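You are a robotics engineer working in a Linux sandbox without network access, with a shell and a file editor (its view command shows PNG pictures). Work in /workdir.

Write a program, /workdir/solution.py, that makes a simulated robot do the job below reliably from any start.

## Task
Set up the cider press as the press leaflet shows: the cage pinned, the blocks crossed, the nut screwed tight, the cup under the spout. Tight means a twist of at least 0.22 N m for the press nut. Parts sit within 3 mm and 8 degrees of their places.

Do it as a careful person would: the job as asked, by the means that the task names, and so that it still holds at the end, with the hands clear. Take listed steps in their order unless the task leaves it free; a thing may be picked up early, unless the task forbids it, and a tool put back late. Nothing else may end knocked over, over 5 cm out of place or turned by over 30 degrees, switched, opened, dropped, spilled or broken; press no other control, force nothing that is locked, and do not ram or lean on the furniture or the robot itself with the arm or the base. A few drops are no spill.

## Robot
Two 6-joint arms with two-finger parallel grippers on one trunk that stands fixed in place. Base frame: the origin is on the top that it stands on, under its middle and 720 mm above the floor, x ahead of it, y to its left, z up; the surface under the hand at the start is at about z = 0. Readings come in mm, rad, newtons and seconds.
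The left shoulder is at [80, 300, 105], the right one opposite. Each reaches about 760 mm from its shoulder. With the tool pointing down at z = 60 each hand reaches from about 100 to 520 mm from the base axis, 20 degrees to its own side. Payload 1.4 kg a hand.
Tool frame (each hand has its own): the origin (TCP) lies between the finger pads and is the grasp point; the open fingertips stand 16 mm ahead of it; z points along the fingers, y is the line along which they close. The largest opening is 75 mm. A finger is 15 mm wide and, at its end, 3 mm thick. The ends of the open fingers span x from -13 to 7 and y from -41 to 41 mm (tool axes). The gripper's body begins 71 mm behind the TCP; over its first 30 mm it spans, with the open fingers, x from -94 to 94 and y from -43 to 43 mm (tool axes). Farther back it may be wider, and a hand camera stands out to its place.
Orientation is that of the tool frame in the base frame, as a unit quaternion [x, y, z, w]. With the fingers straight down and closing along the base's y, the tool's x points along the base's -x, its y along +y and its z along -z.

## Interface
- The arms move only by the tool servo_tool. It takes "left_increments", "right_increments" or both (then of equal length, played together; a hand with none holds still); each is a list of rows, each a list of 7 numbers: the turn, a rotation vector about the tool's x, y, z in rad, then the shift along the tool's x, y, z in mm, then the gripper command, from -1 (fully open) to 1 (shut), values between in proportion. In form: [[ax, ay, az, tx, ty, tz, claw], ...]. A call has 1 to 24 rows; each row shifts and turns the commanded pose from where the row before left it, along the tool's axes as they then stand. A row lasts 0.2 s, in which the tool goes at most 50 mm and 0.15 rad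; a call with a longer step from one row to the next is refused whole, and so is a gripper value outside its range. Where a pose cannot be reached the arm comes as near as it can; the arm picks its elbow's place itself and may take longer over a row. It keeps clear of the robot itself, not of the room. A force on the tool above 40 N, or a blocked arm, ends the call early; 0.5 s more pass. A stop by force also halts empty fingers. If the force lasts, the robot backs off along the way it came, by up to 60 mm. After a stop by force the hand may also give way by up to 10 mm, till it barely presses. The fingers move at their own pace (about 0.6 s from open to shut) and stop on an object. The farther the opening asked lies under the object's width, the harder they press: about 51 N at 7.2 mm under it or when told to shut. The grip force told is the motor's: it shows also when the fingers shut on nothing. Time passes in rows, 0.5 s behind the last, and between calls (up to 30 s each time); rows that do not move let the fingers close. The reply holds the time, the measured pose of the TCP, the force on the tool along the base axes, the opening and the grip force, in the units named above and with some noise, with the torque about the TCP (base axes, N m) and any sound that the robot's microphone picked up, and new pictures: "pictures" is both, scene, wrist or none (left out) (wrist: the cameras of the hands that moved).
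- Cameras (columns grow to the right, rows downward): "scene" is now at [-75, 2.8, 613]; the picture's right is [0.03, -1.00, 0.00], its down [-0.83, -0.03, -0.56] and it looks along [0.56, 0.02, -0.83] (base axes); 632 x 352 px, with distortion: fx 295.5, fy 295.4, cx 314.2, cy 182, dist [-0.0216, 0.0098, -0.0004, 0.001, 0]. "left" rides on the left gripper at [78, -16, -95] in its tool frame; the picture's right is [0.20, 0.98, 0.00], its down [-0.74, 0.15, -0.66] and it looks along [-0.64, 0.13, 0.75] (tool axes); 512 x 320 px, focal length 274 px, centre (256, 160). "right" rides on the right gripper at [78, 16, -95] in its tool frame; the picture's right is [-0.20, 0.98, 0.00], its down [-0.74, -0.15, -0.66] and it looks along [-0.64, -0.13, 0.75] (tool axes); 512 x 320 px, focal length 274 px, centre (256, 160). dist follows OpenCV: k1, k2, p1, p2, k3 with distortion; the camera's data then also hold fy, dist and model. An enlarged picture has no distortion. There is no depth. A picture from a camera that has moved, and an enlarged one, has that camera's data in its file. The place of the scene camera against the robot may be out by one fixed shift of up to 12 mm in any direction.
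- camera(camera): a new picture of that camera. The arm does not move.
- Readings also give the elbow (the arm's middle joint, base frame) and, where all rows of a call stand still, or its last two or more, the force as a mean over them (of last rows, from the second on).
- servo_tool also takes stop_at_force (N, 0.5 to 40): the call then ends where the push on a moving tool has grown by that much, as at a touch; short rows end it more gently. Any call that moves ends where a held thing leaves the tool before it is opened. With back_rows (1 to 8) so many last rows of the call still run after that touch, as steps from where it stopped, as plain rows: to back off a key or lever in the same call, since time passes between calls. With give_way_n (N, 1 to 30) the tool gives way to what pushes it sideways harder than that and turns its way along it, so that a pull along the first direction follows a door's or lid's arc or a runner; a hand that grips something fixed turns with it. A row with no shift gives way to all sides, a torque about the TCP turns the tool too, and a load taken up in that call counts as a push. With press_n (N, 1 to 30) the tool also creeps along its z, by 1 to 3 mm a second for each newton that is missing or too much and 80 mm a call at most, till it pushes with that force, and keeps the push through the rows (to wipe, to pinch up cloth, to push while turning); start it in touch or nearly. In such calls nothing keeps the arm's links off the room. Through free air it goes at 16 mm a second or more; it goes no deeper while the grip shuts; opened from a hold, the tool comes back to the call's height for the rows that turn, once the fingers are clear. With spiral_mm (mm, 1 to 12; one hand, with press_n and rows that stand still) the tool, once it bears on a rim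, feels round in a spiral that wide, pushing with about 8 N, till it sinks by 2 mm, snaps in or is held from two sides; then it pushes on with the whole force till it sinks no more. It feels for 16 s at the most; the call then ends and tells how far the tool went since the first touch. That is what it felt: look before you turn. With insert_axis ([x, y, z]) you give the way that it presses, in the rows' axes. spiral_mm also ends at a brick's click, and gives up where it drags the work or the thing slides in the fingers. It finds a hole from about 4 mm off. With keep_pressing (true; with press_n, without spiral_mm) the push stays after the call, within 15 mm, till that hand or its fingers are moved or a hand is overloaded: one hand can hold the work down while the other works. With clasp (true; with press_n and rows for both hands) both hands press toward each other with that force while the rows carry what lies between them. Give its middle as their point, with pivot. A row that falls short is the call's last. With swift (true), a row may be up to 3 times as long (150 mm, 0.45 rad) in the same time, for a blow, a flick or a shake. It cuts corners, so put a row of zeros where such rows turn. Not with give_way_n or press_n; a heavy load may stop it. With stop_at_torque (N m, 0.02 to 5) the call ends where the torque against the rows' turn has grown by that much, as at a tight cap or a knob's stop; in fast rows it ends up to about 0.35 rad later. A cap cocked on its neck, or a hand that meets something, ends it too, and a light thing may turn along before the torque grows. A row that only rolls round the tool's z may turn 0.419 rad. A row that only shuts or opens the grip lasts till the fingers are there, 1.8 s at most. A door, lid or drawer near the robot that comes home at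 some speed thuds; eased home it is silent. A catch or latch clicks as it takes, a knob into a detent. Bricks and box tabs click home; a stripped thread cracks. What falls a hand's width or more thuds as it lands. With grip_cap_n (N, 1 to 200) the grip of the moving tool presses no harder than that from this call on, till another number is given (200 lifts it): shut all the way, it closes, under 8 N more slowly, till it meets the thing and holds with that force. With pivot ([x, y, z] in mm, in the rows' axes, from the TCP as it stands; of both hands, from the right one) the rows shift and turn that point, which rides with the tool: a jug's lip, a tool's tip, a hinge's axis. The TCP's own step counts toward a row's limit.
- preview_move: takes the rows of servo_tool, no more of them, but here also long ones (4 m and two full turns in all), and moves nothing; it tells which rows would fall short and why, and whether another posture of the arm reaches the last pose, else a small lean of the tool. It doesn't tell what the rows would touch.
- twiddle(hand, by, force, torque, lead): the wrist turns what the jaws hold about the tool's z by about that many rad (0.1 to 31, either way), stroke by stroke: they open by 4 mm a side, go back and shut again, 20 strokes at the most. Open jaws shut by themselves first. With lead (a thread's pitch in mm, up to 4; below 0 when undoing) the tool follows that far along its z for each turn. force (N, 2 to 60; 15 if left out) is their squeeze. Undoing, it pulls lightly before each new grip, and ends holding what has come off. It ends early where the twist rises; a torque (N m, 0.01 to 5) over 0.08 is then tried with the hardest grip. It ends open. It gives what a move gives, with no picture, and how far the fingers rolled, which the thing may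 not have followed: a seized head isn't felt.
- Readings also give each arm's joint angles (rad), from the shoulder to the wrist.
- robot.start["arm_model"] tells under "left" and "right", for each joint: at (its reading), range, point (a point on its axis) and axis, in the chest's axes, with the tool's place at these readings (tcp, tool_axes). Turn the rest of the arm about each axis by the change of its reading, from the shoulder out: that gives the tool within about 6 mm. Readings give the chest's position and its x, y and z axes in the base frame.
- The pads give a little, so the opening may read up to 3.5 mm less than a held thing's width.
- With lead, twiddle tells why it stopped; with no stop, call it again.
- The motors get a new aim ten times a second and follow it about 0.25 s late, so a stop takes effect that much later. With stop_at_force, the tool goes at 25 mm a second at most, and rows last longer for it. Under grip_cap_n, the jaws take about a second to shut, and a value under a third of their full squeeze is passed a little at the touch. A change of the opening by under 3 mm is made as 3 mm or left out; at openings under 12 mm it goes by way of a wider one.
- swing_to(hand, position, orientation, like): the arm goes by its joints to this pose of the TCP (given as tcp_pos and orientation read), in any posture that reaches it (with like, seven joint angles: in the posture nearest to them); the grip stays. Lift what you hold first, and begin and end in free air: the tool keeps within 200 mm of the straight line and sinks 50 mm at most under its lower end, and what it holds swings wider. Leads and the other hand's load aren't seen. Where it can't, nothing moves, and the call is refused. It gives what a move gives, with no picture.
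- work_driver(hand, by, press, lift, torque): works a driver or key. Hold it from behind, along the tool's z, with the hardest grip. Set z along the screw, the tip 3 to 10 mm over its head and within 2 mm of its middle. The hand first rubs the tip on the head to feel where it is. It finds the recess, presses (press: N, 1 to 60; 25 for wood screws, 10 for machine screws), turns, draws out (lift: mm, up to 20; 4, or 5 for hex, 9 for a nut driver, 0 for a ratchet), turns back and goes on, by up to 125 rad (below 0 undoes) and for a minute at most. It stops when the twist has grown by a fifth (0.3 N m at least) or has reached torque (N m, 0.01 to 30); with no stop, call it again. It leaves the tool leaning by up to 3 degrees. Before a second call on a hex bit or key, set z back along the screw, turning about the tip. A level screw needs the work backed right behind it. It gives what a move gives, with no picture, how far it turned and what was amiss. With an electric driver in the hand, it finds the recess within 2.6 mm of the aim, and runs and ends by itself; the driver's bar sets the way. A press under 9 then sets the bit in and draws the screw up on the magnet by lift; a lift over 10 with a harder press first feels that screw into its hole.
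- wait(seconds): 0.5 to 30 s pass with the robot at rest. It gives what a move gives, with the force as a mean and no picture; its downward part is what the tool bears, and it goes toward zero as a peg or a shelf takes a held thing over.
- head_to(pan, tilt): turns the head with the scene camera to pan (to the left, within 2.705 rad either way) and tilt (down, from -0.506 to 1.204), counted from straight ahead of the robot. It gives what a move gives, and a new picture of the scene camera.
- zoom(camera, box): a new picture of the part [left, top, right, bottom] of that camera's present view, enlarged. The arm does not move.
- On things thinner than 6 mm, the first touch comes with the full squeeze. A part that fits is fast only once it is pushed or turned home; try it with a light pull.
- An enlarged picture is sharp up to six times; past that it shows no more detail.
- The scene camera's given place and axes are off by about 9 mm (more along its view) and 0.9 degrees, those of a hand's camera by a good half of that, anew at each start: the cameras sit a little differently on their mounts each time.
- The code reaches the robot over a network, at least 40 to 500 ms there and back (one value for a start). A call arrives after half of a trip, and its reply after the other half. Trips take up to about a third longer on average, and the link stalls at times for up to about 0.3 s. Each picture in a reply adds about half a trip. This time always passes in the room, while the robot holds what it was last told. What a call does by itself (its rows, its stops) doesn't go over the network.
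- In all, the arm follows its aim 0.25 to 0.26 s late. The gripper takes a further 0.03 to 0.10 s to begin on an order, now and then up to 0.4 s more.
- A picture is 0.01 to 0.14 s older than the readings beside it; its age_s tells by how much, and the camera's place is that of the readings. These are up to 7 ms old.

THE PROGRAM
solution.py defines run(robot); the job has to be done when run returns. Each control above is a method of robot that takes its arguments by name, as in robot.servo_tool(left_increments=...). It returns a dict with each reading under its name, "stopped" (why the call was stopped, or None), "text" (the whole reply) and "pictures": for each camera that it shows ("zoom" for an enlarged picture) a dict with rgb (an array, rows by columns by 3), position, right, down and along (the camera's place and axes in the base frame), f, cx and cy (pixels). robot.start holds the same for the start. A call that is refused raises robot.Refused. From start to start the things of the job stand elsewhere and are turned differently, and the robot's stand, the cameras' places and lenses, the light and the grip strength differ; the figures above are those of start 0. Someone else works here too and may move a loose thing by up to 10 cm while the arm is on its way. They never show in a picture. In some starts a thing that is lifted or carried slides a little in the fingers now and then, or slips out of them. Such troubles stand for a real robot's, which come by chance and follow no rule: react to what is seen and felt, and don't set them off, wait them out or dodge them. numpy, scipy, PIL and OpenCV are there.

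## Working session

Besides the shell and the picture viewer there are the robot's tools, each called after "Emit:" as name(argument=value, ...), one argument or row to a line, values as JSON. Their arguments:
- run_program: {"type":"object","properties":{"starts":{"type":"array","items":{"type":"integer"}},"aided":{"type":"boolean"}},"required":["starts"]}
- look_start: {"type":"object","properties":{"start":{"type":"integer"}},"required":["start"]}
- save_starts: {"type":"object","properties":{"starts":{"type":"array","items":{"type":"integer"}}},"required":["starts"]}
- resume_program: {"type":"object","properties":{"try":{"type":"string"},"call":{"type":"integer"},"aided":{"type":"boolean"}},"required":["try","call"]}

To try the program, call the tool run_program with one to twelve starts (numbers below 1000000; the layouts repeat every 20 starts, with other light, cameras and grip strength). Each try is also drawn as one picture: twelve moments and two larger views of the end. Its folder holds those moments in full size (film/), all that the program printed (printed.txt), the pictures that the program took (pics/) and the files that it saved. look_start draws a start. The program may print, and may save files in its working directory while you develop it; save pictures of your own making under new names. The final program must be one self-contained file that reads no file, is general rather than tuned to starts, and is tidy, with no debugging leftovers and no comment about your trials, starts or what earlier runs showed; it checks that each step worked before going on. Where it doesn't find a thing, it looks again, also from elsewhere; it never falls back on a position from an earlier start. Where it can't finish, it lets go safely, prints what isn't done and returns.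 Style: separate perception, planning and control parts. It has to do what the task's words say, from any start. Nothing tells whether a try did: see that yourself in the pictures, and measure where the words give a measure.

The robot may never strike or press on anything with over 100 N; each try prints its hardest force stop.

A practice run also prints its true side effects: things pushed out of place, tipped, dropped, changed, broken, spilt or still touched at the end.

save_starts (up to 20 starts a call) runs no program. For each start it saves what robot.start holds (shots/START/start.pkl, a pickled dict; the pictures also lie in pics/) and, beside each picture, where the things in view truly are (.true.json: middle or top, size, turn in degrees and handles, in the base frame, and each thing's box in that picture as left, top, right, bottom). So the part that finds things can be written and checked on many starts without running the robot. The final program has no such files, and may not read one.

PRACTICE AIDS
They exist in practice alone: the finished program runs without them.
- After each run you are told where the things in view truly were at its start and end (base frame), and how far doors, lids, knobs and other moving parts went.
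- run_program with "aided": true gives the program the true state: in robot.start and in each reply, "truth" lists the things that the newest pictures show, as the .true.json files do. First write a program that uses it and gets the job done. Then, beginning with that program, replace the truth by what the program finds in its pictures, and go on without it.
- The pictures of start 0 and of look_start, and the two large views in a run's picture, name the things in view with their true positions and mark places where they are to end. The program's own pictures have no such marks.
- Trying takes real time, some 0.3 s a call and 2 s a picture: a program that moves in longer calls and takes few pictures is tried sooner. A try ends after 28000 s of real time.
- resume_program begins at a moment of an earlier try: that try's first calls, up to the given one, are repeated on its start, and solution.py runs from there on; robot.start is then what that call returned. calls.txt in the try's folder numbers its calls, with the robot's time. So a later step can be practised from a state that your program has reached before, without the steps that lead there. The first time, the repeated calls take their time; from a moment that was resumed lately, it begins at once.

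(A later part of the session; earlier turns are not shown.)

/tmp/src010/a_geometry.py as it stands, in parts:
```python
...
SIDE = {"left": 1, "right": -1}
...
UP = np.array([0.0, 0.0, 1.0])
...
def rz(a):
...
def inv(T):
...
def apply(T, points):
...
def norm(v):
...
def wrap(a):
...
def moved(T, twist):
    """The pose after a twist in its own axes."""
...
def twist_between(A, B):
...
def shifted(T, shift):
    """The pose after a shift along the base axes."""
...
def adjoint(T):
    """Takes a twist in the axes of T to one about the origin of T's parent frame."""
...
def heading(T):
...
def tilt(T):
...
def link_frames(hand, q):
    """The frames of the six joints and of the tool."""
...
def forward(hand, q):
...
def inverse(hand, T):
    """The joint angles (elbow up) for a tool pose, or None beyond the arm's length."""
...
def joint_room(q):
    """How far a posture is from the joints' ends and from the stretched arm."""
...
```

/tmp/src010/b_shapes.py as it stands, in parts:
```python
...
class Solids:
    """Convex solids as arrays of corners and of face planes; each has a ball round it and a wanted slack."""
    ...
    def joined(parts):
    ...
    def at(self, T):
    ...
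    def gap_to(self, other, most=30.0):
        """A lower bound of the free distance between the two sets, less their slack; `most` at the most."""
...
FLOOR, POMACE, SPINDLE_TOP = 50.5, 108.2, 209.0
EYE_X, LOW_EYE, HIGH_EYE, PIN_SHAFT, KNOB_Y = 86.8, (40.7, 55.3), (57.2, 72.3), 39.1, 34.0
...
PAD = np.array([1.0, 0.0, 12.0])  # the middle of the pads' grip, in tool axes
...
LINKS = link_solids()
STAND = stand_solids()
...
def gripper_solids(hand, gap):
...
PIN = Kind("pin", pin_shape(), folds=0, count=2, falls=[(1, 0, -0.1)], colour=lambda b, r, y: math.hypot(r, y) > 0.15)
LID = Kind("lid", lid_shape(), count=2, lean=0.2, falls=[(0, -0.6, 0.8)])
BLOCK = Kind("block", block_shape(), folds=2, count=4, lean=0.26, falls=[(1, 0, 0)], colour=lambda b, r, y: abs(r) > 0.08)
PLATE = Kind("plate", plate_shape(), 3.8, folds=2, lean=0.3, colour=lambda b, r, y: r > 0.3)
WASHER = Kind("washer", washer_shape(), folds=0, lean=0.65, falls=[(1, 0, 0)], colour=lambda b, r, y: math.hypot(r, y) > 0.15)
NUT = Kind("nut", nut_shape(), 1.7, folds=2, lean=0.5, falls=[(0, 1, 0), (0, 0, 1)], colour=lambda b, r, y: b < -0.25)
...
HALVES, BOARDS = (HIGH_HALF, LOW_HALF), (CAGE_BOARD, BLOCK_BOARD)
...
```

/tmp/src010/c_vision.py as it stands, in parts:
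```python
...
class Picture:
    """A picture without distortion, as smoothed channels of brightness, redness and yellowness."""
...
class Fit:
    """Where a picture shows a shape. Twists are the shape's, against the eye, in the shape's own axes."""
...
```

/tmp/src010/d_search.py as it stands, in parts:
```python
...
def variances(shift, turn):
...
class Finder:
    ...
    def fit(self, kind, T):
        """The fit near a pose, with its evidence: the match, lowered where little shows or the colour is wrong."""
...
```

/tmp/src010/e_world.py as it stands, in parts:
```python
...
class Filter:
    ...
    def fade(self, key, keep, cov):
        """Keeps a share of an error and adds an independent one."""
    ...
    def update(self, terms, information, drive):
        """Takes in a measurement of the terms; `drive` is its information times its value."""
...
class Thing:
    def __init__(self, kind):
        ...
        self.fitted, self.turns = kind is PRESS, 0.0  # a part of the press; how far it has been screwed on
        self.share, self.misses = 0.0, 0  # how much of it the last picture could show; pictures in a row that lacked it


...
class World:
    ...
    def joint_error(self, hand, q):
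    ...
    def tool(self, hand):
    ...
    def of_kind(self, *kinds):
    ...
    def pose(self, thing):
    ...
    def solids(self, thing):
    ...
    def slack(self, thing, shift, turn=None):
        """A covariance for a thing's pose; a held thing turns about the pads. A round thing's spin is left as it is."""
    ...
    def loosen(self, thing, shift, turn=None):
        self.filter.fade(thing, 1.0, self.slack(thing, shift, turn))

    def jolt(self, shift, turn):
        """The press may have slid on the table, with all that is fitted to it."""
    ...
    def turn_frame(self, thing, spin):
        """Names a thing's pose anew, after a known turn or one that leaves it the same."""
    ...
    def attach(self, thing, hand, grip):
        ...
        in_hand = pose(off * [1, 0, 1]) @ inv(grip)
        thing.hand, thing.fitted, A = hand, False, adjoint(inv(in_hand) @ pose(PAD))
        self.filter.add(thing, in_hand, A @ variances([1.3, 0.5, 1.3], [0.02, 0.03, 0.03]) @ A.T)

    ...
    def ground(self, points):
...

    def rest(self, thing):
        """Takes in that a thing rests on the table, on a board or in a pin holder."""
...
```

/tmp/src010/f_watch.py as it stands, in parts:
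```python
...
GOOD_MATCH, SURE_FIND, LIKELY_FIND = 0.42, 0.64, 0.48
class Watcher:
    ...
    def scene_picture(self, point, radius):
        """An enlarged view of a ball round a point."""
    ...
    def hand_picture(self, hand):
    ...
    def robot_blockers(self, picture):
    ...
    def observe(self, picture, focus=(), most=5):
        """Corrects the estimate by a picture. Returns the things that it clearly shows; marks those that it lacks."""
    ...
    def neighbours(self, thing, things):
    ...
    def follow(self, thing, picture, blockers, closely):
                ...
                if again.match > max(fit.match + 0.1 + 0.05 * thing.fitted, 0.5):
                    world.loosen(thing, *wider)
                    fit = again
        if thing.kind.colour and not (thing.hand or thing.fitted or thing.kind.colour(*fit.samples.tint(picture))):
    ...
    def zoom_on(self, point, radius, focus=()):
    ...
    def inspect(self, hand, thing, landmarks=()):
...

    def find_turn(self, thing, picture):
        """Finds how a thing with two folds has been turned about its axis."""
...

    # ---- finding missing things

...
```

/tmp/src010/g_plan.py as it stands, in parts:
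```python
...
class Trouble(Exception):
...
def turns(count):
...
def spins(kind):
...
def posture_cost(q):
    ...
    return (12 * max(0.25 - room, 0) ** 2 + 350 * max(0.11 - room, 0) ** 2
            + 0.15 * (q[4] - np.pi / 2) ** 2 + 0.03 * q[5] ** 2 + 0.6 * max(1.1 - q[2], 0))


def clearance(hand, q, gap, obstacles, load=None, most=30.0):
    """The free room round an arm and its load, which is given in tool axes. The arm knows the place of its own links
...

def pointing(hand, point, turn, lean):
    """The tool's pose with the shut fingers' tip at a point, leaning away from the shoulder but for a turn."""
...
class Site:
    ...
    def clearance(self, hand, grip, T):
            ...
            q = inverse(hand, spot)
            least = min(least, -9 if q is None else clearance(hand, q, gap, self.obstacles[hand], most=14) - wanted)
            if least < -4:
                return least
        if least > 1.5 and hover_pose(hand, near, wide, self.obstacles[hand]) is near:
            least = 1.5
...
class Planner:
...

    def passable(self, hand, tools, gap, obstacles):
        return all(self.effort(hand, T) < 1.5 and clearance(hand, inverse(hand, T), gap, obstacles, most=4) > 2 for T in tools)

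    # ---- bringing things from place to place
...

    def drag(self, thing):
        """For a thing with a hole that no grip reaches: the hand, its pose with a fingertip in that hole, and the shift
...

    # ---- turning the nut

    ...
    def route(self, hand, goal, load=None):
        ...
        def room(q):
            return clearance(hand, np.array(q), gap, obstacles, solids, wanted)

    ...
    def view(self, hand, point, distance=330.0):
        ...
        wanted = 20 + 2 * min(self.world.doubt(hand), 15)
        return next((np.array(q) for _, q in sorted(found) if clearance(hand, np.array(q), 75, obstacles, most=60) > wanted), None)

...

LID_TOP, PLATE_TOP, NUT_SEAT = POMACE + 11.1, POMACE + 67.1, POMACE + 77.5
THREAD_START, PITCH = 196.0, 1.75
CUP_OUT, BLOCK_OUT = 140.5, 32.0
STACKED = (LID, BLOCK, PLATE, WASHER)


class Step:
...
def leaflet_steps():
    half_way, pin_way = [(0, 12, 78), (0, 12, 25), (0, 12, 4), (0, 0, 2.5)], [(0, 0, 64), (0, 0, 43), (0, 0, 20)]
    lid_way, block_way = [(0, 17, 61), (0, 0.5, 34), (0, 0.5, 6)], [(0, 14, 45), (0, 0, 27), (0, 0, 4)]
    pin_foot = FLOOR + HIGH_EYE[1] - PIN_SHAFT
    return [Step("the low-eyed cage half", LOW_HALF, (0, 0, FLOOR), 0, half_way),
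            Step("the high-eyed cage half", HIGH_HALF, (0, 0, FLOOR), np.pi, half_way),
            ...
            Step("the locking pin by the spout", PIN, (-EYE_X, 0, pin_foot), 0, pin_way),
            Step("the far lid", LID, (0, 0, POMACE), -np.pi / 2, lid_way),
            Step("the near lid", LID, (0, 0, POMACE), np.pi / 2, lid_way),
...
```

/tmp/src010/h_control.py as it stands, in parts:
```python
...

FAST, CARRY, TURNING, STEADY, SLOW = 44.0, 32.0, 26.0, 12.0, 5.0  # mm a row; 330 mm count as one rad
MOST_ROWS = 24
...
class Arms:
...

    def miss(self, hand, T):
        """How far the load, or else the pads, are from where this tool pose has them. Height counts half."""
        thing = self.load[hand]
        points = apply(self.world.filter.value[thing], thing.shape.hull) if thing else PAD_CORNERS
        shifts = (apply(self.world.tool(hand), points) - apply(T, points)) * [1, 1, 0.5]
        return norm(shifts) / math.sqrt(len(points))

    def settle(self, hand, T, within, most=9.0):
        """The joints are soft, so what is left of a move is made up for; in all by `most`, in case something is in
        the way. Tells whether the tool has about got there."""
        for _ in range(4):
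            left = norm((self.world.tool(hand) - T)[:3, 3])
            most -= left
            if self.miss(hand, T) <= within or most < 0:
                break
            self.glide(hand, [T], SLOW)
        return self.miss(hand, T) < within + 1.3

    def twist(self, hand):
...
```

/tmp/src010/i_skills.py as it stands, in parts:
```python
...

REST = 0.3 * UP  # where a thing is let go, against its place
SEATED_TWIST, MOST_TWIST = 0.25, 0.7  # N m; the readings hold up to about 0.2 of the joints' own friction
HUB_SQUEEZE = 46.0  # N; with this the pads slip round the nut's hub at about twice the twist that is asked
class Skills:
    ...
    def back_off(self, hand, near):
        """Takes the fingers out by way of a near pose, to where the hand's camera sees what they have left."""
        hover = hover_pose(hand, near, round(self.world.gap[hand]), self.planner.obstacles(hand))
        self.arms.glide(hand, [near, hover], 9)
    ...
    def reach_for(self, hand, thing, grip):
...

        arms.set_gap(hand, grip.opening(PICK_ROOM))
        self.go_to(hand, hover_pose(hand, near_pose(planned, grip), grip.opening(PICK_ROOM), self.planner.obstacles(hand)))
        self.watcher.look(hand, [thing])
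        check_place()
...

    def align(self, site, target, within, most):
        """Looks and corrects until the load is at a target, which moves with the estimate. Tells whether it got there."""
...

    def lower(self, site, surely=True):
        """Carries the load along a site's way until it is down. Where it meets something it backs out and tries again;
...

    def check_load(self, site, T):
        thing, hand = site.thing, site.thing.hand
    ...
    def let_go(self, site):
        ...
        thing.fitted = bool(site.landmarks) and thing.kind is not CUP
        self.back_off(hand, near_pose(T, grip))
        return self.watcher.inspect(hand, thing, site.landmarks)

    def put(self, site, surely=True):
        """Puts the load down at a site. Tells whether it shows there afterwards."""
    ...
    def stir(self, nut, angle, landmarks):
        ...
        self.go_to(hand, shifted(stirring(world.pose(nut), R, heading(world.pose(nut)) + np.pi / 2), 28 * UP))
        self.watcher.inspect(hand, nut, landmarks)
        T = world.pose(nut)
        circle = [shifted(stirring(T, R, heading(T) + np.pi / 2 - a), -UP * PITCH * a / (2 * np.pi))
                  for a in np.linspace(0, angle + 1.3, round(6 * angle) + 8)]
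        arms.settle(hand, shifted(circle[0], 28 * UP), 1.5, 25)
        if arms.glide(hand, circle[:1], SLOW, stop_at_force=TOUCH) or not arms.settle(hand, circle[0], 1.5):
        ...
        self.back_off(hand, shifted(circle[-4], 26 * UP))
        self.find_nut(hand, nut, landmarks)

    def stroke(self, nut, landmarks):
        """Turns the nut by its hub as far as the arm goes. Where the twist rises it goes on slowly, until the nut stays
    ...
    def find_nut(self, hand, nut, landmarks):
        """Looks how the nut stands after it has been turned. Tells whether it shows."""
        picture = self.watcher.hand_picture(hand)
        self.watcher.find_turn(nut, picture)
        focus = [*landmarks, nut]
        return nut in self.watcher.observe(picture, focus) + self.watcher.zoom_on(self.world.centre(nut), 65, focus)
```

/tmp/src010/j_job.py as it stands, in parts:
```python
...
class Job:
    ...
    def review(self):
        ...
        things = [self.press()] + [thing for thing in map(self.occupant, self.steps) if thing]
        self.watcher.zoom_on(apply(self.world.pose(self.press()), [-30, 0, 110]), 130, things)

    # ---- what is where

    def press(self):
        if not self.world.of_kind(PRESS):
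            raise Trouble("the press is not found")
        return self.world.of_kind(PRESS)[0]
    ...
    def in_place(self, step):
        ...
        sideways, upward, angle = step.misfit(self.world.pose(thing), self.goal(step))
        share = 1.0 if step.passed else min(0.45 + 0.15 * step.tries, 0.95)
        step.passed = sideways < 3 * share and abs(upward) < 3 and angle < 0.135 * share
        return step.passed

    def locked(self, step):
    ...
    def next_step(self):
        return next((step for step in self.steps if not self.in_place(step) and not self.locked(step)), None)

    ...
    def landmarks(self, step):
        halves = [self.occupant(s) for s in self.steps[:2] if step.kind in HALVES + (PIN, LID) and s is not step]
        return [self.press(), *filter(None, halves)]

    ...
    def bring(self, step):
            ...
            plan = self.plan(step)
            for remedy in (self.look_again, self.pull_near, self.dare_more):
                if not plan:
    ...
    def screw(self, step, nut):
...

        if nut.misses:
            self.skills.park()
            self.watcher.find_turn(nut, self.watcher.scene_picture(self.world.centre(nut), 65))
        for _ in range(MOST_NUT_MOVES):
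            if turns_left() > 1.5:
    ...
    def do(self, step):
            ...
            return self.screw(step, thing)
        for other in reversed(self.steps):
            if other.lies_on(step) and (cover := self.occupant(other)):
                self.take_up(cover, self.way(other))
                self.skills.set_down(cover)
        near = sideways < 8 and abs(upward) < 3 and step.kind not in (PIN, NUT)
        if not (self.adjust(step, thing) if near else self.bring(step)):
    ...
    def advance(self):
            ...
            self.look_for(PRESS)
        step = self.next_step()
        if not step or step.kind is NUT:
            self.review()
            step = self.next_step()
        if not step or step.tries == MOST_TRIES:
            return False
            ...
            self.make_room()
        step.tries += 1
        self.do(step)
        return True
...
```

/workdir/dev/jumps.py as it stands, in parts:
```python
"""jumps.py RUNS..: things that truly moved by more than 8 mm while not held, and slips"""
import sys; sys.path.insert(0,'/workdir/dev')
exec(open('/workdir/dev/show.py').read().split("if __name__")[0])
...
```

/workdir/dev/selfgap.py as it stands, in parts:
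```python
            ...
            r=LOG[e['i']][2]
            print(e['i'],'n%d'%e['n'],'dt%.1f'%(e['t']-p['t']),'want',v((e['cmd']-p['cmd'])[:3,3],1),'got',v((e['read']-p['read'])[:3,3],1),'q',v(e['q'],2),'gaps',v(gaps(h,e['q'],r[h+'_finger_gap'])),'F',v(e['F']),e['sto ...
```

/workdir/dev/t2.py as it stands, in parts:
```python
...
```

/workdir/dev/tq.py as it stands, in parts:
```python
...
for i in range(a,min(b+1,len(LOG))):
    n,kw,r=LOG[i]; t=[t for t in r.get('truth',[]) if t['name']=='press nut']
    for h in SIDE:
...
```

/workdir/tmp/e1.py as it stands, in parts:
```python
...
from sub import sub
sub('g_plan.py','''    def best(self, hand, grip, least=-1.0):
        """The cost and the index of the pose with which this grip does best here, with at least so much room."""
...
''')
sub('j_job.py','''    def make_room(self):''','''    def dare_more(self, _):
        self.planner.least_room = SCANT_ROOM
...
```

```bash
cd /workdir; cat dev/sub.py; cat > /tmp/e.py <<'E'
import sys; sys.path.insert(0,'/workdir/dev'); from sub import sub
# ---- control
sub('h_control.py','''    def miss(self, hand, T):
        """How far the load, or else the pads, are from where this tool pose has them. Height counts half."""
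        thing = self.load[hand]
        points = apply(self.world.filter.value[thing], thing.shape.hull) if thing else PAD_CORNERS
        shifts = (apply(self.world.tool(hand), points) - apply(T, points)) * [1, 1, 0.5]
        return norm(shifts) / math.sqrt(len(points))

    def settle(self, hand, T, within, most=9.0):
        """The joints are soft, so what is left of a move is made up for; in all by `most`, in case something is in
        the way. Tells whether the tool has about got there."""
        for _ in range(4):
            left = norm((self.world.tool(hand) - T)[:3, 3])
            most -= left
            if self.miss(hand, T) <= within or most < 0:
                break
            self.glide(hand, [T], SLOW)
        return self.miss(hand, T) < within + 1.3
''','''    def offsets(self, hand, T):
        """How the corners of the load, or else of the pads, are shifted from where this tool pose has them."""
        thing = self.load[hand]
        points = apply(self.world.filter.value[thing], thing.shape.hull) if thing else PAD_CORNERS
        return apply(self.world.tool(hand), points) - apply(T, points)

    def miss(self, hand, T, height=0.5):
        """The usual size of those shifts; height counts by the given share."""
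        return math.sqrt(((self.offsets(hand, T) * [1, 1, height]) ** 2).sum(1).mean())

    def above(self, hand, T):
        return self.offsets(hand, T)[:, 2].mean()

    def settle(self, hand, T, within, most=9.0):
        """The joints are soft, so what is left of a move is made up for; in all by `most`, in case something is in
        the way. Tells whether the tool has about got there."""
        for n in range(4):
            step = twist_between(self.world.tool(hand), T) * (0.75 if n else 1.0)
            most -= norm(step[:3])
            if self.miss(hand, T) <= within + 0.15 * n or most < 0:
                break
            self.glide(hand, [moved(self.world.tool(hand), step)], SLOW)
        return self.miss(hand, T) < within + 2
''')
sub('h_control.py',"FAST, CARRY, TURNING, STEADY, SLOW = 44.0, 32.0, 26.0, 12.0, 5.0 ","FAST, CARRY, TURNING, STEADY, SLOW, CREEP = 44.0, 32.0, 26.0, 12.0, 5.0, 1.8 ")
# ---- skills
sub('i_skills.py','''REST = 0.3 * UP  # where a thing is let go, against its place
SEATED_TWIST, MOST_TWIST = 0.25, 0.7 ''','''SEATED_TWIST, MOST_TWIST = 0.25, 0.62 ''')
a=open('/workdir/src/i_skills.py').read(); old=a[a.index('    def lower(self'):a.index('    def check_load')]
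sub('i_skills.py',old,'''    def descend(self, site, spin, surely):
        """Carries the load along a site's way. Tells how many of the way's points it has reached."""
        hand = site.thing.hand
        for n, shift in enumerate(site.way):
            target = functools.partial(self.carrying, site, spin, shift)
            precise = n > 0 and norm(shift[:2]) < 14 and (n < 2 or shift[2] < 17)
            if n > 0 and self.arms.glide(hand, [target()], SLOW, stop_at_force=TOUCH):
                return n
            if not self.align(site, target, 0.85 if precise else 1.6, 9 if n else 30):
                return n
            if surely:
                self.check_load(site, site.goal() @ spin)
        return len(site.way)

    def land(self, site, spin, exactly):
        """Sets the load on its ground. Pushed along there it would drag that too, so it is put right by small hops.
        Tells whether it is down."""
        world, arms, thing, hand = self.world, self.arms, site.thing, site.thing.hand
        target = functools.partial(self.carrying, site, spin, site.way[-1] * [1, 1, 0] + 0.3 * UP)
        arms.glide(hand, [target()], SLOW, stop_at_force=TOUCH)
        for n in range(3):
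            self.watcher.inspect(hand, thing, site.landmarks)
            if arms.above(hand, target()) > 1.6:
                arms.glide(hand, [shifted(world.tool(hand), -min(arms.above(hand, target()), 6) * UP)], SLOW)
            if arms.above(hand, target()) > 3.2:
                return False
            if not exactly or arms.miss(hand, target(), 0) < 1.1 + 0.25 * n:
                break
            level = shifted(target(), arms.above(hand, target()) * UP)
            arms.glide(hand, [shifted(world.tool(hand), 5 * UP), shifted(level, 5 * UP), level], CREEP)
        return True

    def lower(self, site, surely=True):
        """Brings the load down at a site. Where it meets something it backs out and tries again; if it need not go
        surely to its place, it stays where it meets the ground."""
        world, arms, thing, hand = self.world, self.arms, site.thing, site.thing.hand
        index = site.best(hand, arms.grip(hand), -3.5)[1]
        if index is None:
            raise Trouble(f"the {thing.kind.name} cannot be put down as it is held")
        spin = site.spins[index]
        if arms.miss(hand, self.carrying(site, spin, site.way[0])) > 12:
            self.go_to(hand, self.carrying(site, spin, site.way[0]))
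        for _ in range(3):
            world.loosen(thing, 1.0, 0.03)
            reached = self.descend(site, spin, surely)
            if reached == len(site.way) and (self.land(site, spin, surely and thing.kind not in GUIDED) or not surely):
                return
            world.jolt(0.5, 0.005)
            arms.glide(hand, [self.carrying(site, spin, shift) for shift in site.way[max(reached - 1, 0)::-1]], 8)
        self.fail(hand, self.carrying(site, spin, 0 * UP), f"the {thing.kind.name} does not go into its place")

''')
sub('i_skills.py','''    def align(self, site''','''    def carrying(self, site, spin, shift):
        """The tool's pose that has the load at a site but for a shift, by the latest estimate."""
        return shifted(site.goal() @ spin, shift) @ self.arms.grip(site.thing.hand).tool

    def align(self, site''')
sub('i_skills.py','''        self.back_off(hand, near_pose(T, grip))
        return self.watcher.inspect''','''        self.back_off(hand, near_pose(T, grip))
        for neighbour in site.landmarks[1:]:
            world.loosen(neighbour, 0.6)
        return self.watcher.inspect''')
sub('i_skills.py',"hover = hover_pose(hand, near,","hover = self.planner.hover_pose(hand, near,")
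sub('i_skills.py',"""        arms.set_gap(hand, grip.opening(PICK_ROOM))
        self.go_to(hand, hover_pose(hand, near_pose(planned, grip), grip.opening(PICK_ROOM), self.planner.obstacles(hand)))
""","""        wide = grip.opening(PICK_ROOM)
        arms.set_gap(hand, wide)
        self.go_to(hand, self.planner.hover_pose(hand, near_pose(planned, grip), wide, self.planner.obstacles(hand)))
""")
sub('i_skills.py','''        self.watcher.inspect(hand, nut, landmarks)
        T = world.pose(nut)
''','''        self.find_nut(hand, nut, landmarks)
        T = world.pose(nut)
''')
sub('i_skills.py',"arms.settle(hand, shifted(circle[0], 28 * UP), 1.5, 25)","arms.settle(hand, shifted(circle[0], 28 * UP), 1.5, 90)")
sub('i_skills.py','''        picture = self.watcher.hand_picture(hand)
        self.watcher.find_turn(nut, picture)
        focus = [*landmarks, nut]
        return nut in self.watcher.observe(picture, focus) + self.watcher.zoom_on(self.world.centre(nut), 65, focus)''',
'''        pictures = [self.watcher.hand_picture(hand), self.watcher.scene_picture(self.world.centre(nut), 65)]
        self.watcher.find_turn(nut, pictures)
        return any([nut in self.watcher.observe(picture, [*landmarks, nut]) for picture in pictures])''')
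# ---- watch
a=open('/workdir/src/f_watch.py').read(); old=a[a.index('    def find_turn'):a.index('    # ---- finding missing')]
sub('f_watch.py',old,'''    def find_turn(self, thing, pictures):
        """Finds how a thing with two folds has been turned about its axis. A picture counts by how much of it it shows."""
        world, T, cov = self.world, self.world.pose(thing), variances([1.5, 1.5, 2], [0.02, 0.02, 0.12])
        views = [(p, world.eye(p), self.robot_blockers(p) + self.neighbours(thing, world.things)) for p in pictures]

        def evidence(fit):
            return (fit.score - 0.3) * fit.seen * fit.samples.framed

        guesses = [[Fit(thing.shape, T @ pose(R=rz(a)), picture, eye, cov, blockers, shifts=False)
                    for picture, eye, blockers in views] for a in np.arange(16) * np.pi / 16]
        best = max(max(guesses, key=lambda fits: sum(map(evidence, fits))), key=evidence)
        if best.match > GOOD_MATCH and evidence(best) > 0.05:
            world.turn_frame(thing, pose(R=rz(heading(inv(T) @ best.pose))))
            world.loosen(thing, 0.2, [0, 0, 0.06])

''')
sub('f_watch.py','''                    world.loosen(thing, *wider)
''','''                    thing.seated = False
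                    world.loosen(thing, *wider)
''')
# ---- world
sub('e_world.py','''        self.share, self.misses''','''        self.seated = False  # its height and level are known from what it lies on
        self.share, self.misses''')
sub('e_world.py','''        self.filter.fade(thing, 1.0, self.slack(thing, shift, turn))
''','''        free = np.array([1, 1, 0.1, 0.1, 0.1, 1]) if thing.seated else np.ones(6)
        self.filter.fade(thing, 1.0, self.slack(thing, shift, turn) * np.outer(free, free))
''')
sub('e_world.py',"thing.hand, thing.fitted, A = hand, False, adjoint(inv(in_hand) @ pose(PAD))","thing.hand, thing.fitted, thing.seated, A = hand, False, False, adjoint(inv(in_hand) @ pose(PAD))")
sub('e_world.py','''    def rest(self, thing):''','''    def seat(self, thing, press, height):
        """Takes in that a thing lies level at a height over the foot of the press."""
        T, information = inv(self.pose(press)) @ self.pose(thing), np.diag(np.array([0.3, 0.004, 0.004]) ** -2)
        terms = [(thing, adjoint(pose(R=T[:3, :3]))[2:5]), (press, -adjoint(pose(-T[:3, 3]))[2:5])]
        self.filter.update(terms, information, information @ [height - T[2, 3], T[1, 2], -T[0, 2]])
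        thing.seated = True

    def rest(self, thing):''')
# ---- plan
a=open('/workdir/src/g_plan.py').read(); old=a[a.index('def clearance(hand, q'):a.index('def pointing')]
sub('g_plan.py',old,'''def own_room(hand, q, front):
    """The free room between an arm's links and the solids that ride with its tool."""
    frames = link_frames(hand, q)
    links, front = [link.at(F) for link, F in zip(LINKS[:3], frames)], front.at(frames[-1])
    return min(front.gap_to(link, 20) + spare for link, spare in zip(links, (1, 10, -2)))


''')
sub('g_plan.py','''            + 0.15 * (q[4] - np.pi / 2) ** 2 + 0.03 * q[5] ** 2 + 0.6 * max(1.1 - q[2], 0))''',
'''            + 0.15 * (q[4] - np.pi / 2) ** 2 + 0.03 * q[5] ** 2 + 0.6 * max(1.1 - q[2], 0) + 4 * max(q[0] - 1.4, 0))''')
sub('g_plan.py','''            least = min(least, -9 if q is None else clearance(hand, q, gap, self.obstacles[hand], most=14) - wanted)''',
'''            least = min(least, -9 if q is None else self.planner.clearance(hand, q, gap, self.obstacles[hand], most=14) - wanted)''')
sub('g_plan.py',"if least > 1.5 and hover_pose(hand","if least > 1.5 and self.planner.hover_pose(hand")
sub('g_plan.py','''    def passable(self, hand, tools, gap, obstacles):
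        return all(self.effort(hand, T) < 1.5 and clearance(hand, inverse(hand, T), gap, obstacles, most=4) > 2 for T in tools)
''','''    def clearance(self, hand, q, gap, obstacles, load=None, most=30.0):
        """The free room round an arm and its load, which is given in tool axes. The arm keeps clear of its own links by
        its readings, so room toward them goes by those, and counts fivefold."""
        frames = link_frames(hand, q)
        front = Solids.joined([gripper_solids(hand, gap), load]) if load else gripper_solids(hand, gap)
        links = Solids.joined([link.at(F) for link, F in zip(LINKS[1:], frames[1:])])
        own = own_room(hand, q - self.world.joint_error(hand, q), front)
        return min(front.at(frames[-1]).gap_to(obstacles, most), links.gap_to(obstacles, most), max(own, 5 * own - 24))

    def passable(self, hand, tools, gap, obstacles, least=2.0):
        return all(self.effort(hand, T) < 1.5 and self.clearance(hand, inverse(hand, T), gap, obstacles, most=8) > least
                   for T in tools)

    def hover_pose(self, hand, near, gap, obstacles):
        """A little way back from a near pose, where the hand's camera has a good view; that pose if there is no room."""
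        q = inverse(hand, near)
        for T in () if q is None else (near @ pose([0, 0, -42]), forward(hand, raised(hand, q, 38)), near @ pose([0, 0, -20])):
            if joint_room(inverse(hand, T)) > 0.04 and self.clearance(hand, inverse(hand, T), gap, obstacles, most=7) > 6:
                return T
        return near
''')
a=open('/workdir/src/g_plan.py').read(); old=a[a.index('    def drag(self'):a.index('    # ---- turning the nut')]
sub('g_plan.py',old,'''    def slides(self, thing):
        """The shifts along the table that bring a thing within easy reach, the handiest first."""
        world, T, shape = self.world, self.world.pose(thing), thing.shape
        centre, floor = world.centre(thing), np.quantile(world.ground(apply(T, shape.skin)), 0.7)
        others = Solids.joined([STAND] + [world.solids(t) for t in world.things if t is not thing and t.kind not in BOARDS])
        for shift in sorted((length * turn[:3, 0] for length in (60, 110) for turn in turns(12)),
                            key=lambda shift: norm((centre + shift)[:2] - [400, 20]) + 0.7 * norm(shift)):
            grounds = [world.ground(apply(T, shape.skin) + share * shift) for share in (0.6, 1)]
            path = [shape.solids.at(shifted(T, share * shift + 2 * UP)).gap_to(others) for share in (0.3, 0.6, 1)]
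            if np.max(grounds) < floor + 4 and np.ptp(grounds[1]) < 2 and min(path) > 5:
                end = self.spot_site(thing, pose([*(centre + shift)[:2], grounds[1].mean()], rz(heading(T))))
                if cheapest([end], self.choices(thing), 2.5):
                    yield shift

    def drag(self, thing):
        """For a thing with a hole that no grip reaches: the hand, its pose with a fingertip in that hole, and the shift
        that brings the thing within reach; None if there is none."""
        hole, shifts = apply(self.world.pose(thing), 2 * thing.shape.centre) - 3 * UP, list(self.slides(thing))
        obstacles = {hand: self.obstacles(hand, [thing]) for hand in SIDE}
        tools = [(hand, pointing(hand, hole, turn, lean)) for lean in (0.4, 0.55, 0.25, 0.7, -0.3, -0.5, -0.65)
                 for turn in (0, 0.3, -0.3, 0.6, -0.6, 0.9, -0.9, 1.2, -1.2) for hand in SIDE]
        for least in (6, 2, self.least_room):
            fitting = [(hand, T) for hand, T in tools if self.passable(hand, [T, shifted(T, 20 * UP)], 0, obstacles[hand], least)]
            for shift, (hand, T) in itertools.product(shifts, sorted(fitting, key=lambda f: self.reluctance(*f))):
                if self.passable(hand, [shifted(T, s) for s in (shift / 2, shift, shift + 20 * UP)], 0, obstacles[hand], least):
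                    return hand, T, shift

''')
sub('g_plan.py',"return clearance(hand, np.array(q), gap, obstacles, solids, wanted)","return self.clearance(hand, np.array(q), gap, obstacles, solids, wanted)")
sub('g_plan.py',"""        return next((np.array(q) for _, q in sorted(found) if clearance(hand, np.array(q), 75, obstacles, most=60) > wanted), None)""",
"""        postures = (np.array(q) for _, q in sorted(found))
        return next((q for q in postures if self.clearance(hand, q, 75, obstacles, most=60) > wanted), None)""")
sub('g_plan.py','''LID_TOP, PLATE_TOP, NUT_SEAT = POMACE + 11.1, POMACE + 67.1, POMACE + 77.5''','''PIN_FOOT, LID_FOOT, LID_TOP, PLATE_TOP, NUT_SEAT = 84.4, 108.4, 119.55, 175.55, 185.7''')
sub('g_plan.py','''STACKED = (LID, BLOCK, PLATE, WASHER)
''','''STACKED = (LID, BLOCK, PLATE, WASHER)
GUIDED = (PIN, PLATE, WASHER, NUT)  # the eyes or the spindle keep these from shifting
''')
sub('g_plan.py','''    lid_way, block_way = [(0, 17, 61), (0, 0.5, 34), (0, 0.5, 6)], [(0, 14, 45), (0, 0, 27), (0, 0, 4)]
    pin_foot = FLOOR + HIGH_EYE[1] - PIN_SHAFT
''','''    lid_way, block_way = [(0, 17, 61), (0, 0.3, 34), (0, 0.8, 16), (0, 0.7, 5)], [(0, 14, 45), (0, 0, 27), (0, 0, 4)]
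''')
a=open('/workdir/src/g_plan.py').read().replace('pin_foot','PIN_FOOT').replace('LID, (0, 0, POMACE)','LID, (0, 0, LID_FOOT)'); open('/workdir/src/g_plan.py','w').write(a)
# ---- job
sub('j_job.py','''        self.watcher.zoom_on(apply(self.world.pose(self.press()), [-30, 0, 110]), 130, things)
''','''        self.watcher.zoom_on(apply(self.world.pose(self.press()), [-30, 0, 110]), 130, things)
        for step in self.steps:
            thing = self.occupant(step)
            if thing and not thing.seated and step.kind not in (PIN, NUT):
                if abs(self.height(thing) - step.place[2, 3]) < 2.8 and tilt(self.world.pose(thing)) < 0.05:
                    self.world.seat(thing, self.press(), step.place[2, 3])
''')
sub('j_job.py','''        share = 1.0 if step.passed else min(0.45 + 0.15 * step.tries, 0.95)
        step.passed = sideways < 3 * share and abs(upward) < 3 and angle < 0.135 * share
        return step.passed
''','''        share = 0.95 if step.kind in GUIDED or self.covers(step) else np.clip(0.45 + 0.15 * step.tries, 0.8 * step.passed, 0.95)
        fits = sideways < (5 if step.kind in GUIDED else 3 * share) and abs(upward) < 3 + 2 * step.passed and angle < 0.14 * share
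        step.passed |= fits
        return fits

    def covers(self, step):
        """The steps whose parts lie on top of this one's, the highest first."""
        return [other for other in reversed(self.steps) if other.lies_on(step) and self.occupant(other)]
''')
sub('j_job.py','''        return next((step for step in self.steps if not self.in_place(step) and not self.locked(step)), None)''',
'''        """The first step that is not done. A part that lies about right is left so once its tries are spent."""
        for step in self.steps:
            if not (self.in_place(step) or self.locked(step) or (step.tries == MOST_TRIES and self.occupant(step))):
                return step''')
sub('j_job.py','''        halves = [self.occupant(s) for s in self.steps[:2] if step.kind in HALVES + (PIN, LID) and s is not step]
        return [self.press(), *filter(None, halves)]''','''        """The press, and the parts that a step's part has to fit between."""
        kinds = HALVES + (LID,) if step.kind is LID else HALVES if step.kind in HALVES + (PIN,) else ()
        return [self.press(), *filter(None, (self.occupant(s) for s in self.steps if s.kind in kinds and s is not step))]''')
sub('j_job.py',"(self.look_again, self.pull_near, self.dare_more)","(self.look_again, self.pull_near, self.dare_more, self.pull_near)")
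sub('j_job.py','''        if nut.misses:
            self.skills.park()
            self.watcher.find_turn(nut, self.watcher.scene_picture(self.world.centre(nut), 65))
''','''        self.watcher.find_turn(nut, [self.watcher.scene_picture(self.world.centre(nut), 65)])
''')
sub('j_job.py','''        for other in reversed(self.steps):
            if other.lies_on(step) and (cover := self.occupant(other)):
                self.take_up(cover, self.way(other))
                self.skills.set_down(cover)
''','''        for other in self.covers(step):
            if cover := self.occupant(other):
                other.passed = False
                self.take_up(cover, self.way(other))
                self.skills.set_down(cover)
''')
sub('j_job.py','''        step = self.next_step()
        if not step or step.kind is NUT:
            self.review()
            step = self.next_step()
''','''        self.review()
        step = self.next_step()
''')
sub('j_job.py',"        step.tries += 1\n","        step.tries, step.passed = step.tries + 1, False\n")
E
python3 /tmp/e.py && python3 build.py && grep -n "HIGH_EYE\|POMACE" src/g_plan.py
```

```text
def sub(f,a,b,n=1):
    f='/workdir/src/'+f; s=open(f).read(); assert s.count(a)>=1,(f,a[:80]); assert n==0 or s.count(a)==1,('many',f,a[:80]); open(f,'w').write(s.replace(a,b))
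2760 lines
```

```bash
cd /workdir/dev; cat perc.py; cat common.py | head -30; sed -n 1,25p replay.py
```

```text
"""perc.py RUN from to [show calls..]: replays a try's perception with the present source and compares it with the truth.
   LOGGED=1: draws the logged estimate instead (fast)"""
from show import *
from replay import Replay
import cv2
def overlay(W,P,sc=2,things=None,eye=None,most=130):
    im=cv2.resize(P.rgb[:,:,::-1],None,fx=sc,fy=sc,interpolation=cv2.INTER_CUBIC); im=np.clip((im/255.)**0.6*280,0,255).astype('u1')
    if not most: return im
    th=things or [(t.shape,W.pose(t)) for t in W.things if not t.lost]; eye=W.eye(P) if eye is None else eye
    rb=Watcher.robot_blockers(type('o',(),{'world':W}),P) if W else []
    if W and P.camera!='scene': th.append((fingers_shape(W.gap[P.camera]),W.tool(P.camera)))
    for k,(sh,T) in enumerate(th):
        own=isinstance(sh,Group)
        s=Samples(sh,T,P,eye,[(o.solids.at(X),-0.3) for o,X in th if X is not T]+([] if own else rb),most=most)
        for p in s.pixels: cv2.circle(im,tuple(np.round((p+0.5)*sc*4-2).astype(int)),4,(255,255,0) if own else (0,255,0),-1,cv2.LINE_AA,2)
    return im
def montage(ims,cols,out='/workdir/tmp/m.png'):
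    H=max(i.shape[0] for i in ims);Wd=max(i.shape[1] for i in ims)
    ims=[cv2.copyMakeBorder(i,0,H-i.shape[0],0,Wd-i.shape[1],0) for i in ims]
    while len(ims)%cols: ims.append(np.zeros_like(ims[0]))
    if os.path.exists(out): os.remove(out)
    cv2.imwrite(out,np.vstack([np.hstack(ims[i:i+cols]) for i in range(0,len(ims),cols)]))
def replay(run,upto=10**9,each=None,before=None):
    R=Replay(run); OPS={}
    for e in R.EV:
        if 'op' in e: OPS.setdefault(e['call'],[]).append(e)
    W=World(R.start); V=Watcher(R,W); S=type('S',(),{})(); S.W,S.V,S.R,S.P=W,V,R,None
    def match(rec):
        n,T,h=rec[:3]; c=apply(T,BY[n].shape.centre); ts=[t for t in W.things if t.kind.name==n and t.hand==h]
        t=min(ts,key=lambda t:norm(W.centre(t)-c),default=None)
        return t if t and norm(W.centre(t)-c)<45 else None
    def unpack(x,M):
        if isinstance(x,dict) and 'thing' in x: return None if x['thing'] is None else M[x['thing']]
        if isinstance(x,dict) and 'picture' in x: return S.P
        if isinstance(x,list): return [y for y in (unpack(y,M) for y in x) if y is not None]
        return tuple(unpack(y,M) for y in x) if isinstance(x,tuple) else x
    zooms=[]; V.table_picture=lambda: merged_picture(zooms[-7:]); last=[]
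    for i,(n,kw,r) in enumerate(R.LOG):
        if i>upto: break
        if 'refused' in r: continue
        if i and 'clock' in r: W.take(r)
        S.i,S.reply=i,r
        if n in('camera','zoom','head_to'):
            c,d=list(R.reply(i)['pictures'].items())[0]
            if n=='head_to': V.scene=d
            elif n=='zoom': zooms=zooms[-7:]+[d]; S.P=Picture(d,'scene')
            else: S.P=Picture(d,c); W.take_picture(S.P)
        for o in OPS.get(i,[]):
            M=[match(rec) for rec in o['before']]
            if len(o['before'])<len(last):
                for rec in last:
                    if not any(b[0]==rec[0] and norm((b[1]-rec[1])[:3,3])<1 for b in o['before']) and match(rec) and match(rec) not in M: W.things.remove(match(rec))
            last=o['after']; V.fallen={BY[k] for k in o['fallen']}
            for t,rec in zip(M,o['before']):
                if t: t.fitted,t.turns=rec[4:6]
            args=unpack(o['args'],M); S.focus=args[1] if o['op']=='observe' and len(args)>1 else []
            if args and args[0] is None: print(i,'no thing for',o['op']); continue
            if o['op'] in('turn_frame','attach'):
                t=args[0]; T=o['before'][M.index(t)][1]
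                W.turn_frame(t,min(turns(t.kind.folds or 360),key=lambda s:-np.trace(inv(W.pose(t)@s)@T)))
            if before: before(S,o)
            S.shown=getattr(V if hasattr(V,o['op']) else W,o['op'])(*args,**o['kw'])
            if each: each(S,o)
        if each and i not in OPS and n in('camera','zoom'): S.focus=[]; each(S,{'op':'picture'})
    return S
def errors(S,ts):
    out=[]
    for t in ts:
        if t.kind.name not in CENTRE: continue
        T=S.W.pose(t); c=apply(T,CENTRE[t.kind.name]); tr=true_of(S.reply.get('truth',[]),t.kind.name,c)
        if tr: out.append('%s%s%s%s %s t%.0f/%d'%(t.kind.name[:4],'*'*bool(t.hand),'' if t in S.shown else '?','L'*bool(t.lost),v(c-tr['centre'],1),np.degrees(tilt(T)),tr['tilt']))
    return ' | '.join(out)
if __name__=='__main__':
    run=sys.argv[1]; a,b=map(int,sys.argv[2:4]); show=list(map(int,sys.argv[4:])); ims=[]
    def each(S,o):
        if a<=S.i and o['op']=='observe': print(S.i,S.P.camera[0],errors(S,S.focus or S.shown),'doubt %.1f %.1f'%tuple(S.W.doubt(h) for h in SIDE))
        if S.i in show and o['op'] in('observe','picture','survey','search'):
            ims.append(overlay(S.W,S.P,float(os.environ.get('SC',1.25)),most=int(os.environ.get('MOST',130)))); cv2.putText(ims[-1],str(S.i),(3,16),0,0.6,(0,255,255),2)
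    replay(run,b,each)
    if ims: montage(ims,int(os.environ.get('COLS',2)))
import sys, pickle, time, json, glob, os
_src = os.path.join(os.path.dirname(os.path.abspath(__file__)), '..', 'src')
def load_src(upto='z', g=None):
    for f in sorted(glob.glob(_src + '/*.py')):
        if os.path.basename(f)[0] <= upto: exec(compile(open(f).read(), f, 'exec'), g)
def tour(run):
    import cv2
    log = pickle.load(open(f'/workdir/runs/{run}/log.pkl', 'rb')); out = {}; last = None; prev = None
    for e in log:
        if 'right_tcp_pos' in e and 'left_tcp_pos' in e: prev = last; last = e
        if 'pic' in e:
            d = dict(e['pic']); d['rgb'] = cv2.imread(f"/workdir/runs/{run}/im_{e['name']}.png")[:, :, ::-1].copy()
            d['cam'] = e['cam']; d['r'] = last; d['prev'] = prev; out[e['name']] = d
    return out
"""Replays a recorded try offline: Replay(run) is a robot that gives the recorded replies."""
import sys; sys.path.insert(0,'/workdir/dev')
from common import *
import cv2
class Ended(Exception): pass
def pic_files(run):
    LOG,EV=pickle.load(open(f'/workdir/runs/{run}/log.pkl','rb')); files=sorted(glob.glob(f'/workdir/runs/{run}/pics/*.png'),key=lambda f:int(os.path.basename(f).split('_')[0])); out={}; k=0
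    for i,(n,kw,r) in enumerate(LOG):
        P=r.get('pictures',{})
        for f in files[k:k+len(P)]:
            c=os.path.basename(f)[:-4].split('_')[1]; assert c in P,(i,f); out[i,c]=f
        k+=len(P)
    return LOG,EV,out
class Replay:
    class Refused(Exception): pass
    def __init__(s,run,upto=10**9):
        s.LOG,s.EV,s.files=pic_files(run); s.i=0; s.upto=upto; s.start=s.reply(0)
    def reply(s,i):
        r=dict(s.LOG[i][2]); r['pictures']={c:{**p,'rgb':cv2.imread(s.files[i,c])[:,:,::-1].copy()} for c,p in r.get('pictures',{}).items()}; r.setdefault('text',''); return r
    def __getattr__(s,name):
        def call(**kw):
            if s.i+1>=min(len(s.LOG),s.upto+1) or s.LOG[s.i+1][0]!=name: raise Ended((s.i,name))
            s.i+=1
            if 'refused' in s.LOG[s.i][2]: raise s.Refused(s.LOG[s.i][2]['refused'])
            return s.reply(s.i)
```

```bash
cd /workdir/dev; export OMP_NUM_THREADS=1 OPENBLAS_NUM_THREADS=1; cat > turntest.py <<'E'
"""turntest.py RUNS..: find_turn on the logged pictures, from scrambled headings, against the truth"""
import sys; sys.path.insert(0,'/workdir/dev')
exec(open('/workdir/dev/state.py').read())
from replay import Replay
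for run in sys.argv[1:]:
    RP=Replay(run); EV=RP.EV; out=[]
    for e in [e for e in EV if e.get('op')=='find_turn' and e['args'][1]=={'picture':e['args'][1].get('picture')}]:
        i=e['call']; cam=e['args'][1]['picture']
        R,J,LOG,_=state(run,i-1); W,V=J.world,J.watcher; nut=W.of_kind(NUT)[0]; W.filter.value[nut]=next(b[1] for b in e['before'] if b[0]=='nut')
        eyes={cam:e['eye']}; pics=[Picture(list(RP.reply(i)['pictures'].values())[0],cam)]
        if cam!='scene':
            o=next(o for o in EV if o.get('op')=='observe' and o['call']==i+1); eyes['scene']=o['eye']; pics.append(Picture(RP.reply(i+1)['pictures']['zoom'],'scene'))
        r=next(c[2] for c in LOG[i::-1] if 'left_tcp_pos' in c[2]); W.gap={h:r[h+'_finger_gap'] for h in SIDE}
        W.eye=lambda p:eyes[p.camera]; W.tool=lambda h:e['tools'][h]; W.joints=lambda h:inverse(h,e['tools'][h]); W.doubt=lambda h:1.0
        tr=[t for k in (i,i+1) for t in LOG[k][2].get('truth',[]) if t['name']=='press nut'][0]; P=W.pose(J.press()); res=[]
        T0=W.pose(nut)
        for ps in ([pics,pics[-1:]] if len(pics)>1 else [pics]):
            W.filter.value[nut]=T0@pose(R=rz(1.0)); V.find_turn(nut,ps); res.append('%.0f'%np.degrees(wrap(2*(heading(inv(P)@W.pose(nut))-np.radians(tr['yaw'])))/2))
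        out.append('%d:%s(%.0f)'%(i,'/'.join(res),np.degrees(wrap(2*(heading(inv(P)@next(b[1] for b in e['after'] if b[0]=='nut'))-np.radians(tr['yaw'])))/2)))
    print(run,' '.join(out),flush=True)
E
(python3 turntest.py 010_start27 010_start33 > /tmp/o1 2>&1 &); python3 turntest.py 010_start29; sleep 8; cat /tmp/o1
```

```text
010_start29 636:48/48(-66) 706:61/61(-0) 720:57/57(1) 734:57/57(-0) 747:57/57(1) 771:50/50(-1)
010_start27 606:45/45(-1) 616:39/39(-1) 628:57/57(1) 643:57/57(0) 657:58/58(-0) 671:56/56(-1) 692:56/56(-1) 718:42/42(-0)
010_start33 711:42/42(-1) 722:44/44(-1) 736:58/58(0) 750:58/58(-0) 765:57/57(-0) 780:57/57(-0) 801:56/56(1) 827:43/43(1)
```

```bash
cd /workdir/dev; export OMP_NUM_THREADS=1 OPENBLAS_NUM_THREADS=1; cat > /tmp/c.py <<'E'
import sys; sys.path.insert(0,'/workdir/dev')
exec(open('/workdir/dev/state.py').read())
for run,call,kind in (('010_start22',498,PLATE),('010_start28',539,WASHER),('010_start28',505,WASHER)):
    R,J,LOG,EV=state(run,call); W,P=J.world,J.planner
    for least in (USUAL_ROOM,SCANT_ROOM):
        P.least_room=least; th=W.of_kind(kind)[0]; t=time.process_time(); d=P.drag(th); tk=P.taking(P.pick_site(th))
        print(run,W.centre(th).round(),least,d and (d[0],round(math.acos(-d[1][2,2]),2),d[2].round()),tk and tk.cost,'%.1fs'%(time.process_time()-t))
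E
python3 /tmp/c.py
```

```text
010_start22 [ 568. -174.    3.] -1.0 ('right', 0.7, array([-55.,  95.,   0.])) None 1.2s
010_start22 [ 568. -174.    3.] -3.0 ('right', 0.7, array([-55.,  95.,   0.])) None 1.2s
010_start28 [143. 294.   6.] -1.0 None None 2.6s
010_start28 [143. 294.   6.] -3.0 ('left', 0.5, array([ 30., -52.,   0.])) None 2.8s
010_start28 [193. 266.  16.] -1.0 ('left', 0.4, array([ 55., -95.,   0.])) None 6.1s
010_start28 [193. 266.  16.] -3.0 ('left', 0.4, array([ 55., -95.,   0.])) 3.1690644697280566 5.3s
```

```bash
cd /workdir/dev; export OMP_NUM_THREADS=1 OPENBLAS_NUM_THREADS=1; sed -i 's/V.find_turn(nut,ps)/Watcher.find_turn(V,nut,ps)/' turntest.py; (python3 turntest.py 010_start27 010_start33 > /tmp/o1 2>&1 &); python3 turntest.py 010_start29; sleep 25; cat /tmp/o1
```

```text
010_start29 636:-0/-0(-66) 706:-0/2(-0) 720:1/0(1) 734:-0/1(-0) 747:-10/57(1) 771:1/1(-1)
010_start27 606:-1/-1(-1) 616:-1/-1(-1) 628:1/57(1) 643:0/0(0) 657:-0/1(-0) 671:-1/1(-1) 692:-1/-1(-1) 718:0/0(-0)
010_start33 711:-2/-2(-1) 722:-2/-2(-1) 736:0/58(0) 750:-1/-1(-0) 765:-0/57(-0) 780:-0/2(-0) 801:1/56(1) 827:0/1(1)
```

```bash
cd /workdir/dev; export OMP_NUM_THREADS=1 OPENBLAS_NUM_THREADS=1; sed -e 's/        T0=W.pose(nut)/        T0=W.pose(nut)\n        if i!=747: continue\n        for a in np.arange(16)*np.pi\/16+1: print("%4.0f"%np.degrees(wrap(2*a)\/2),[(round(np.degrees(wrap(2*heading(inv(T0)@f.pose))\/2)),round(float(f.score),2),round(f.seen,2),round(float(f.samples.framed),2)) for f in (Fit(nut.shape,T0@pose(R=rz(a)),p,W.eye(p),variances([1.5,1.5,2],[0.02,0.02,0.12]),V.robot_blockers(p)+V.neighbours(nut,W.things),shifts=False) for p in pics)])/' turntest.py > /tmp/t2.py; python3 /tmp/t2.py 010_start29
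```

```text
  57 [(60, 0.44, np.float64(1.0), 0.64), (53, 0.42, np.float64(0.28), 1.0)]
  69 [(63, 0.45, np.float64(1.0), 0.6), (63, 0.34, np.float64(0.32), 1.0)]
  80 [(76, 0.47, np.float64(1.0), 0.56), (71, 0.25, np.float64(0.34), 1.0)]
 -89 [(86, 0.47, np.float64(1.0), 0.54), (-81, 0.28, np.float64(0.32), 1.0)]
 -78 [(-70, 0.6, np.float64(1.0), 0.48), (-72, 0.32, np.float64(0.33), 1.0)]
 -66 [(-70, 0.61, np.float64(1.0), 0.48), (-68, 0.24, np.float64(0.32), 1.0)]
 -55 [(-47, 0.55, np.float64(1.0), 0.45), (-63, 0.22, np.float64(0.35), 1.0)]
 -44 [(-47, 0.55, np.float64(1.0), 0.44), (-34, 0.15, np.float64(0.06), 1.0)]
 -33 [(-27, 0.63, np.float64(1.0), 0.46), (-45, 0.23, np.float64(0.14), 1.0)]
 -21 [(-18, 0.63, np.float64(1.0), 0.46), (-21, -1.0, 0.0, 1.0)]
 -10 [(-9, 0.67, np.float64(1.0), 0.48), (-10, -1.0, 0.0, 1.0)]
   1 [(1, 0.72, np.float64(1.0), 0.41), (1, -1.0, 0.0, 1.0)]
  12 [(14, 0.62, np.float64(1.0), 0.43), (12, -1.0, 0.0, 1.0)]
  24 [(28, 0.56, np.float64(1.0), 0.46), (24, -1.0, 0.0, 1.0)]
  35 [(43, 0.5, np.float64(1.0), 0.5), (46, 0.28, np.float64(0.24), 1.0)]
  46 [(44, 0.5, np.float64(1.0), 0.5), (53, 0.41, np.float64(0.28), 1.0)]
010_start29 747:-10/57(1)
```

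```bash
cd /workdir/dev; export OMP_NUM_THREADS=1 OPENBLAS_NUM_THREADS=1; cat > /tmp/e.py <<'E'
import sys; sys.path.insert(0,'/workdir/dev'); from sub import sub
a=open('/workdir/src/f_watch.py').read(); old=a[a.index('    def find_turn'):a.index('    # ---- finding missing')]
sub('f_watch.py',old,'''    def find_turn(self, thing, pictures):
        """Finds how a thing with two folds has been turned about its axis. A picture counts by how much of it it shows."""
        world, T, cov = self.world, self.world.pose(thing), variances([1.5, 1.5, 2], [0.02, 0.02, 0.12])
        fits, votes = [], []
        for picture in pictures:
            blockers = self.robot_blockers(picture) + self.neighbours(thing, world.things)
            fits.append([Fit(thing.shape, T @ pose(R=rz(a)), picture, world.eye(picture), cov, blockers, shifts=False)
                         for a in np.arange(16) * np.pi / 16])
            scores, shares = np.array([(fit.score, fit.seen * fit.samples.framed) for fit in fits[-1]]).T
            votes.append((scores - np.average(scores, weights=shares + 1e-6)) * shares)
        angle = np.sum(votes, axis=0).argmax()
        best = fits[np.argmax(votes, axis=0)[angle]][angle]
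        if best.match > GOOD_MATCH and best.seen * best.samples.framed > 0.3:
            world.turn_frame(thing, pose(R=rz(heading(inv(T) @ best.pose))))
            world.loosen(thing, 0.2, [0, 0, 0.06])

''')
E
python3 /tmp/e.py; (python3 turntest.py 010_start27 010_start33 > /tmp/o1 2>&1 &); python3 turntest.py 010_start29; sleep 25; cat /tmp/o1; grep "^-- \|cider" ../tmp/layouts.txt | awk '/^--/{s=$2} /cider/{printf "%s:%s%s ", s,$3,$4}'
```

```text
010_start29 636:-0/-0(-66) 706:-0/2(-0) 720:1/57(1) 734:-0/1(-0) 747:1/57(1) 771:1/1(-1)
010_start27 606:-1/-1(-1) 616:-1/-1(-1) 628:1/57(1) 643:0/0(0) 657:-0/1(-0) 671:1/1(-1) 692:-1/56(-1) 718:0/0(-0)
010_start33 711:-2/-2(-1) 722:-2/-2(-1) 736:0/58(0) 750:-1/-1(-0) 765:-0/-66(-0) 780:2/2(-0) 801:1/56(1) 827:0/1(1)
1:[280.0,-155.0, 5:[280.0,-155.0, 8:[280.0,-155.0, 15:[280.0,-155.0, 19:[280.0,-155.0, 
```

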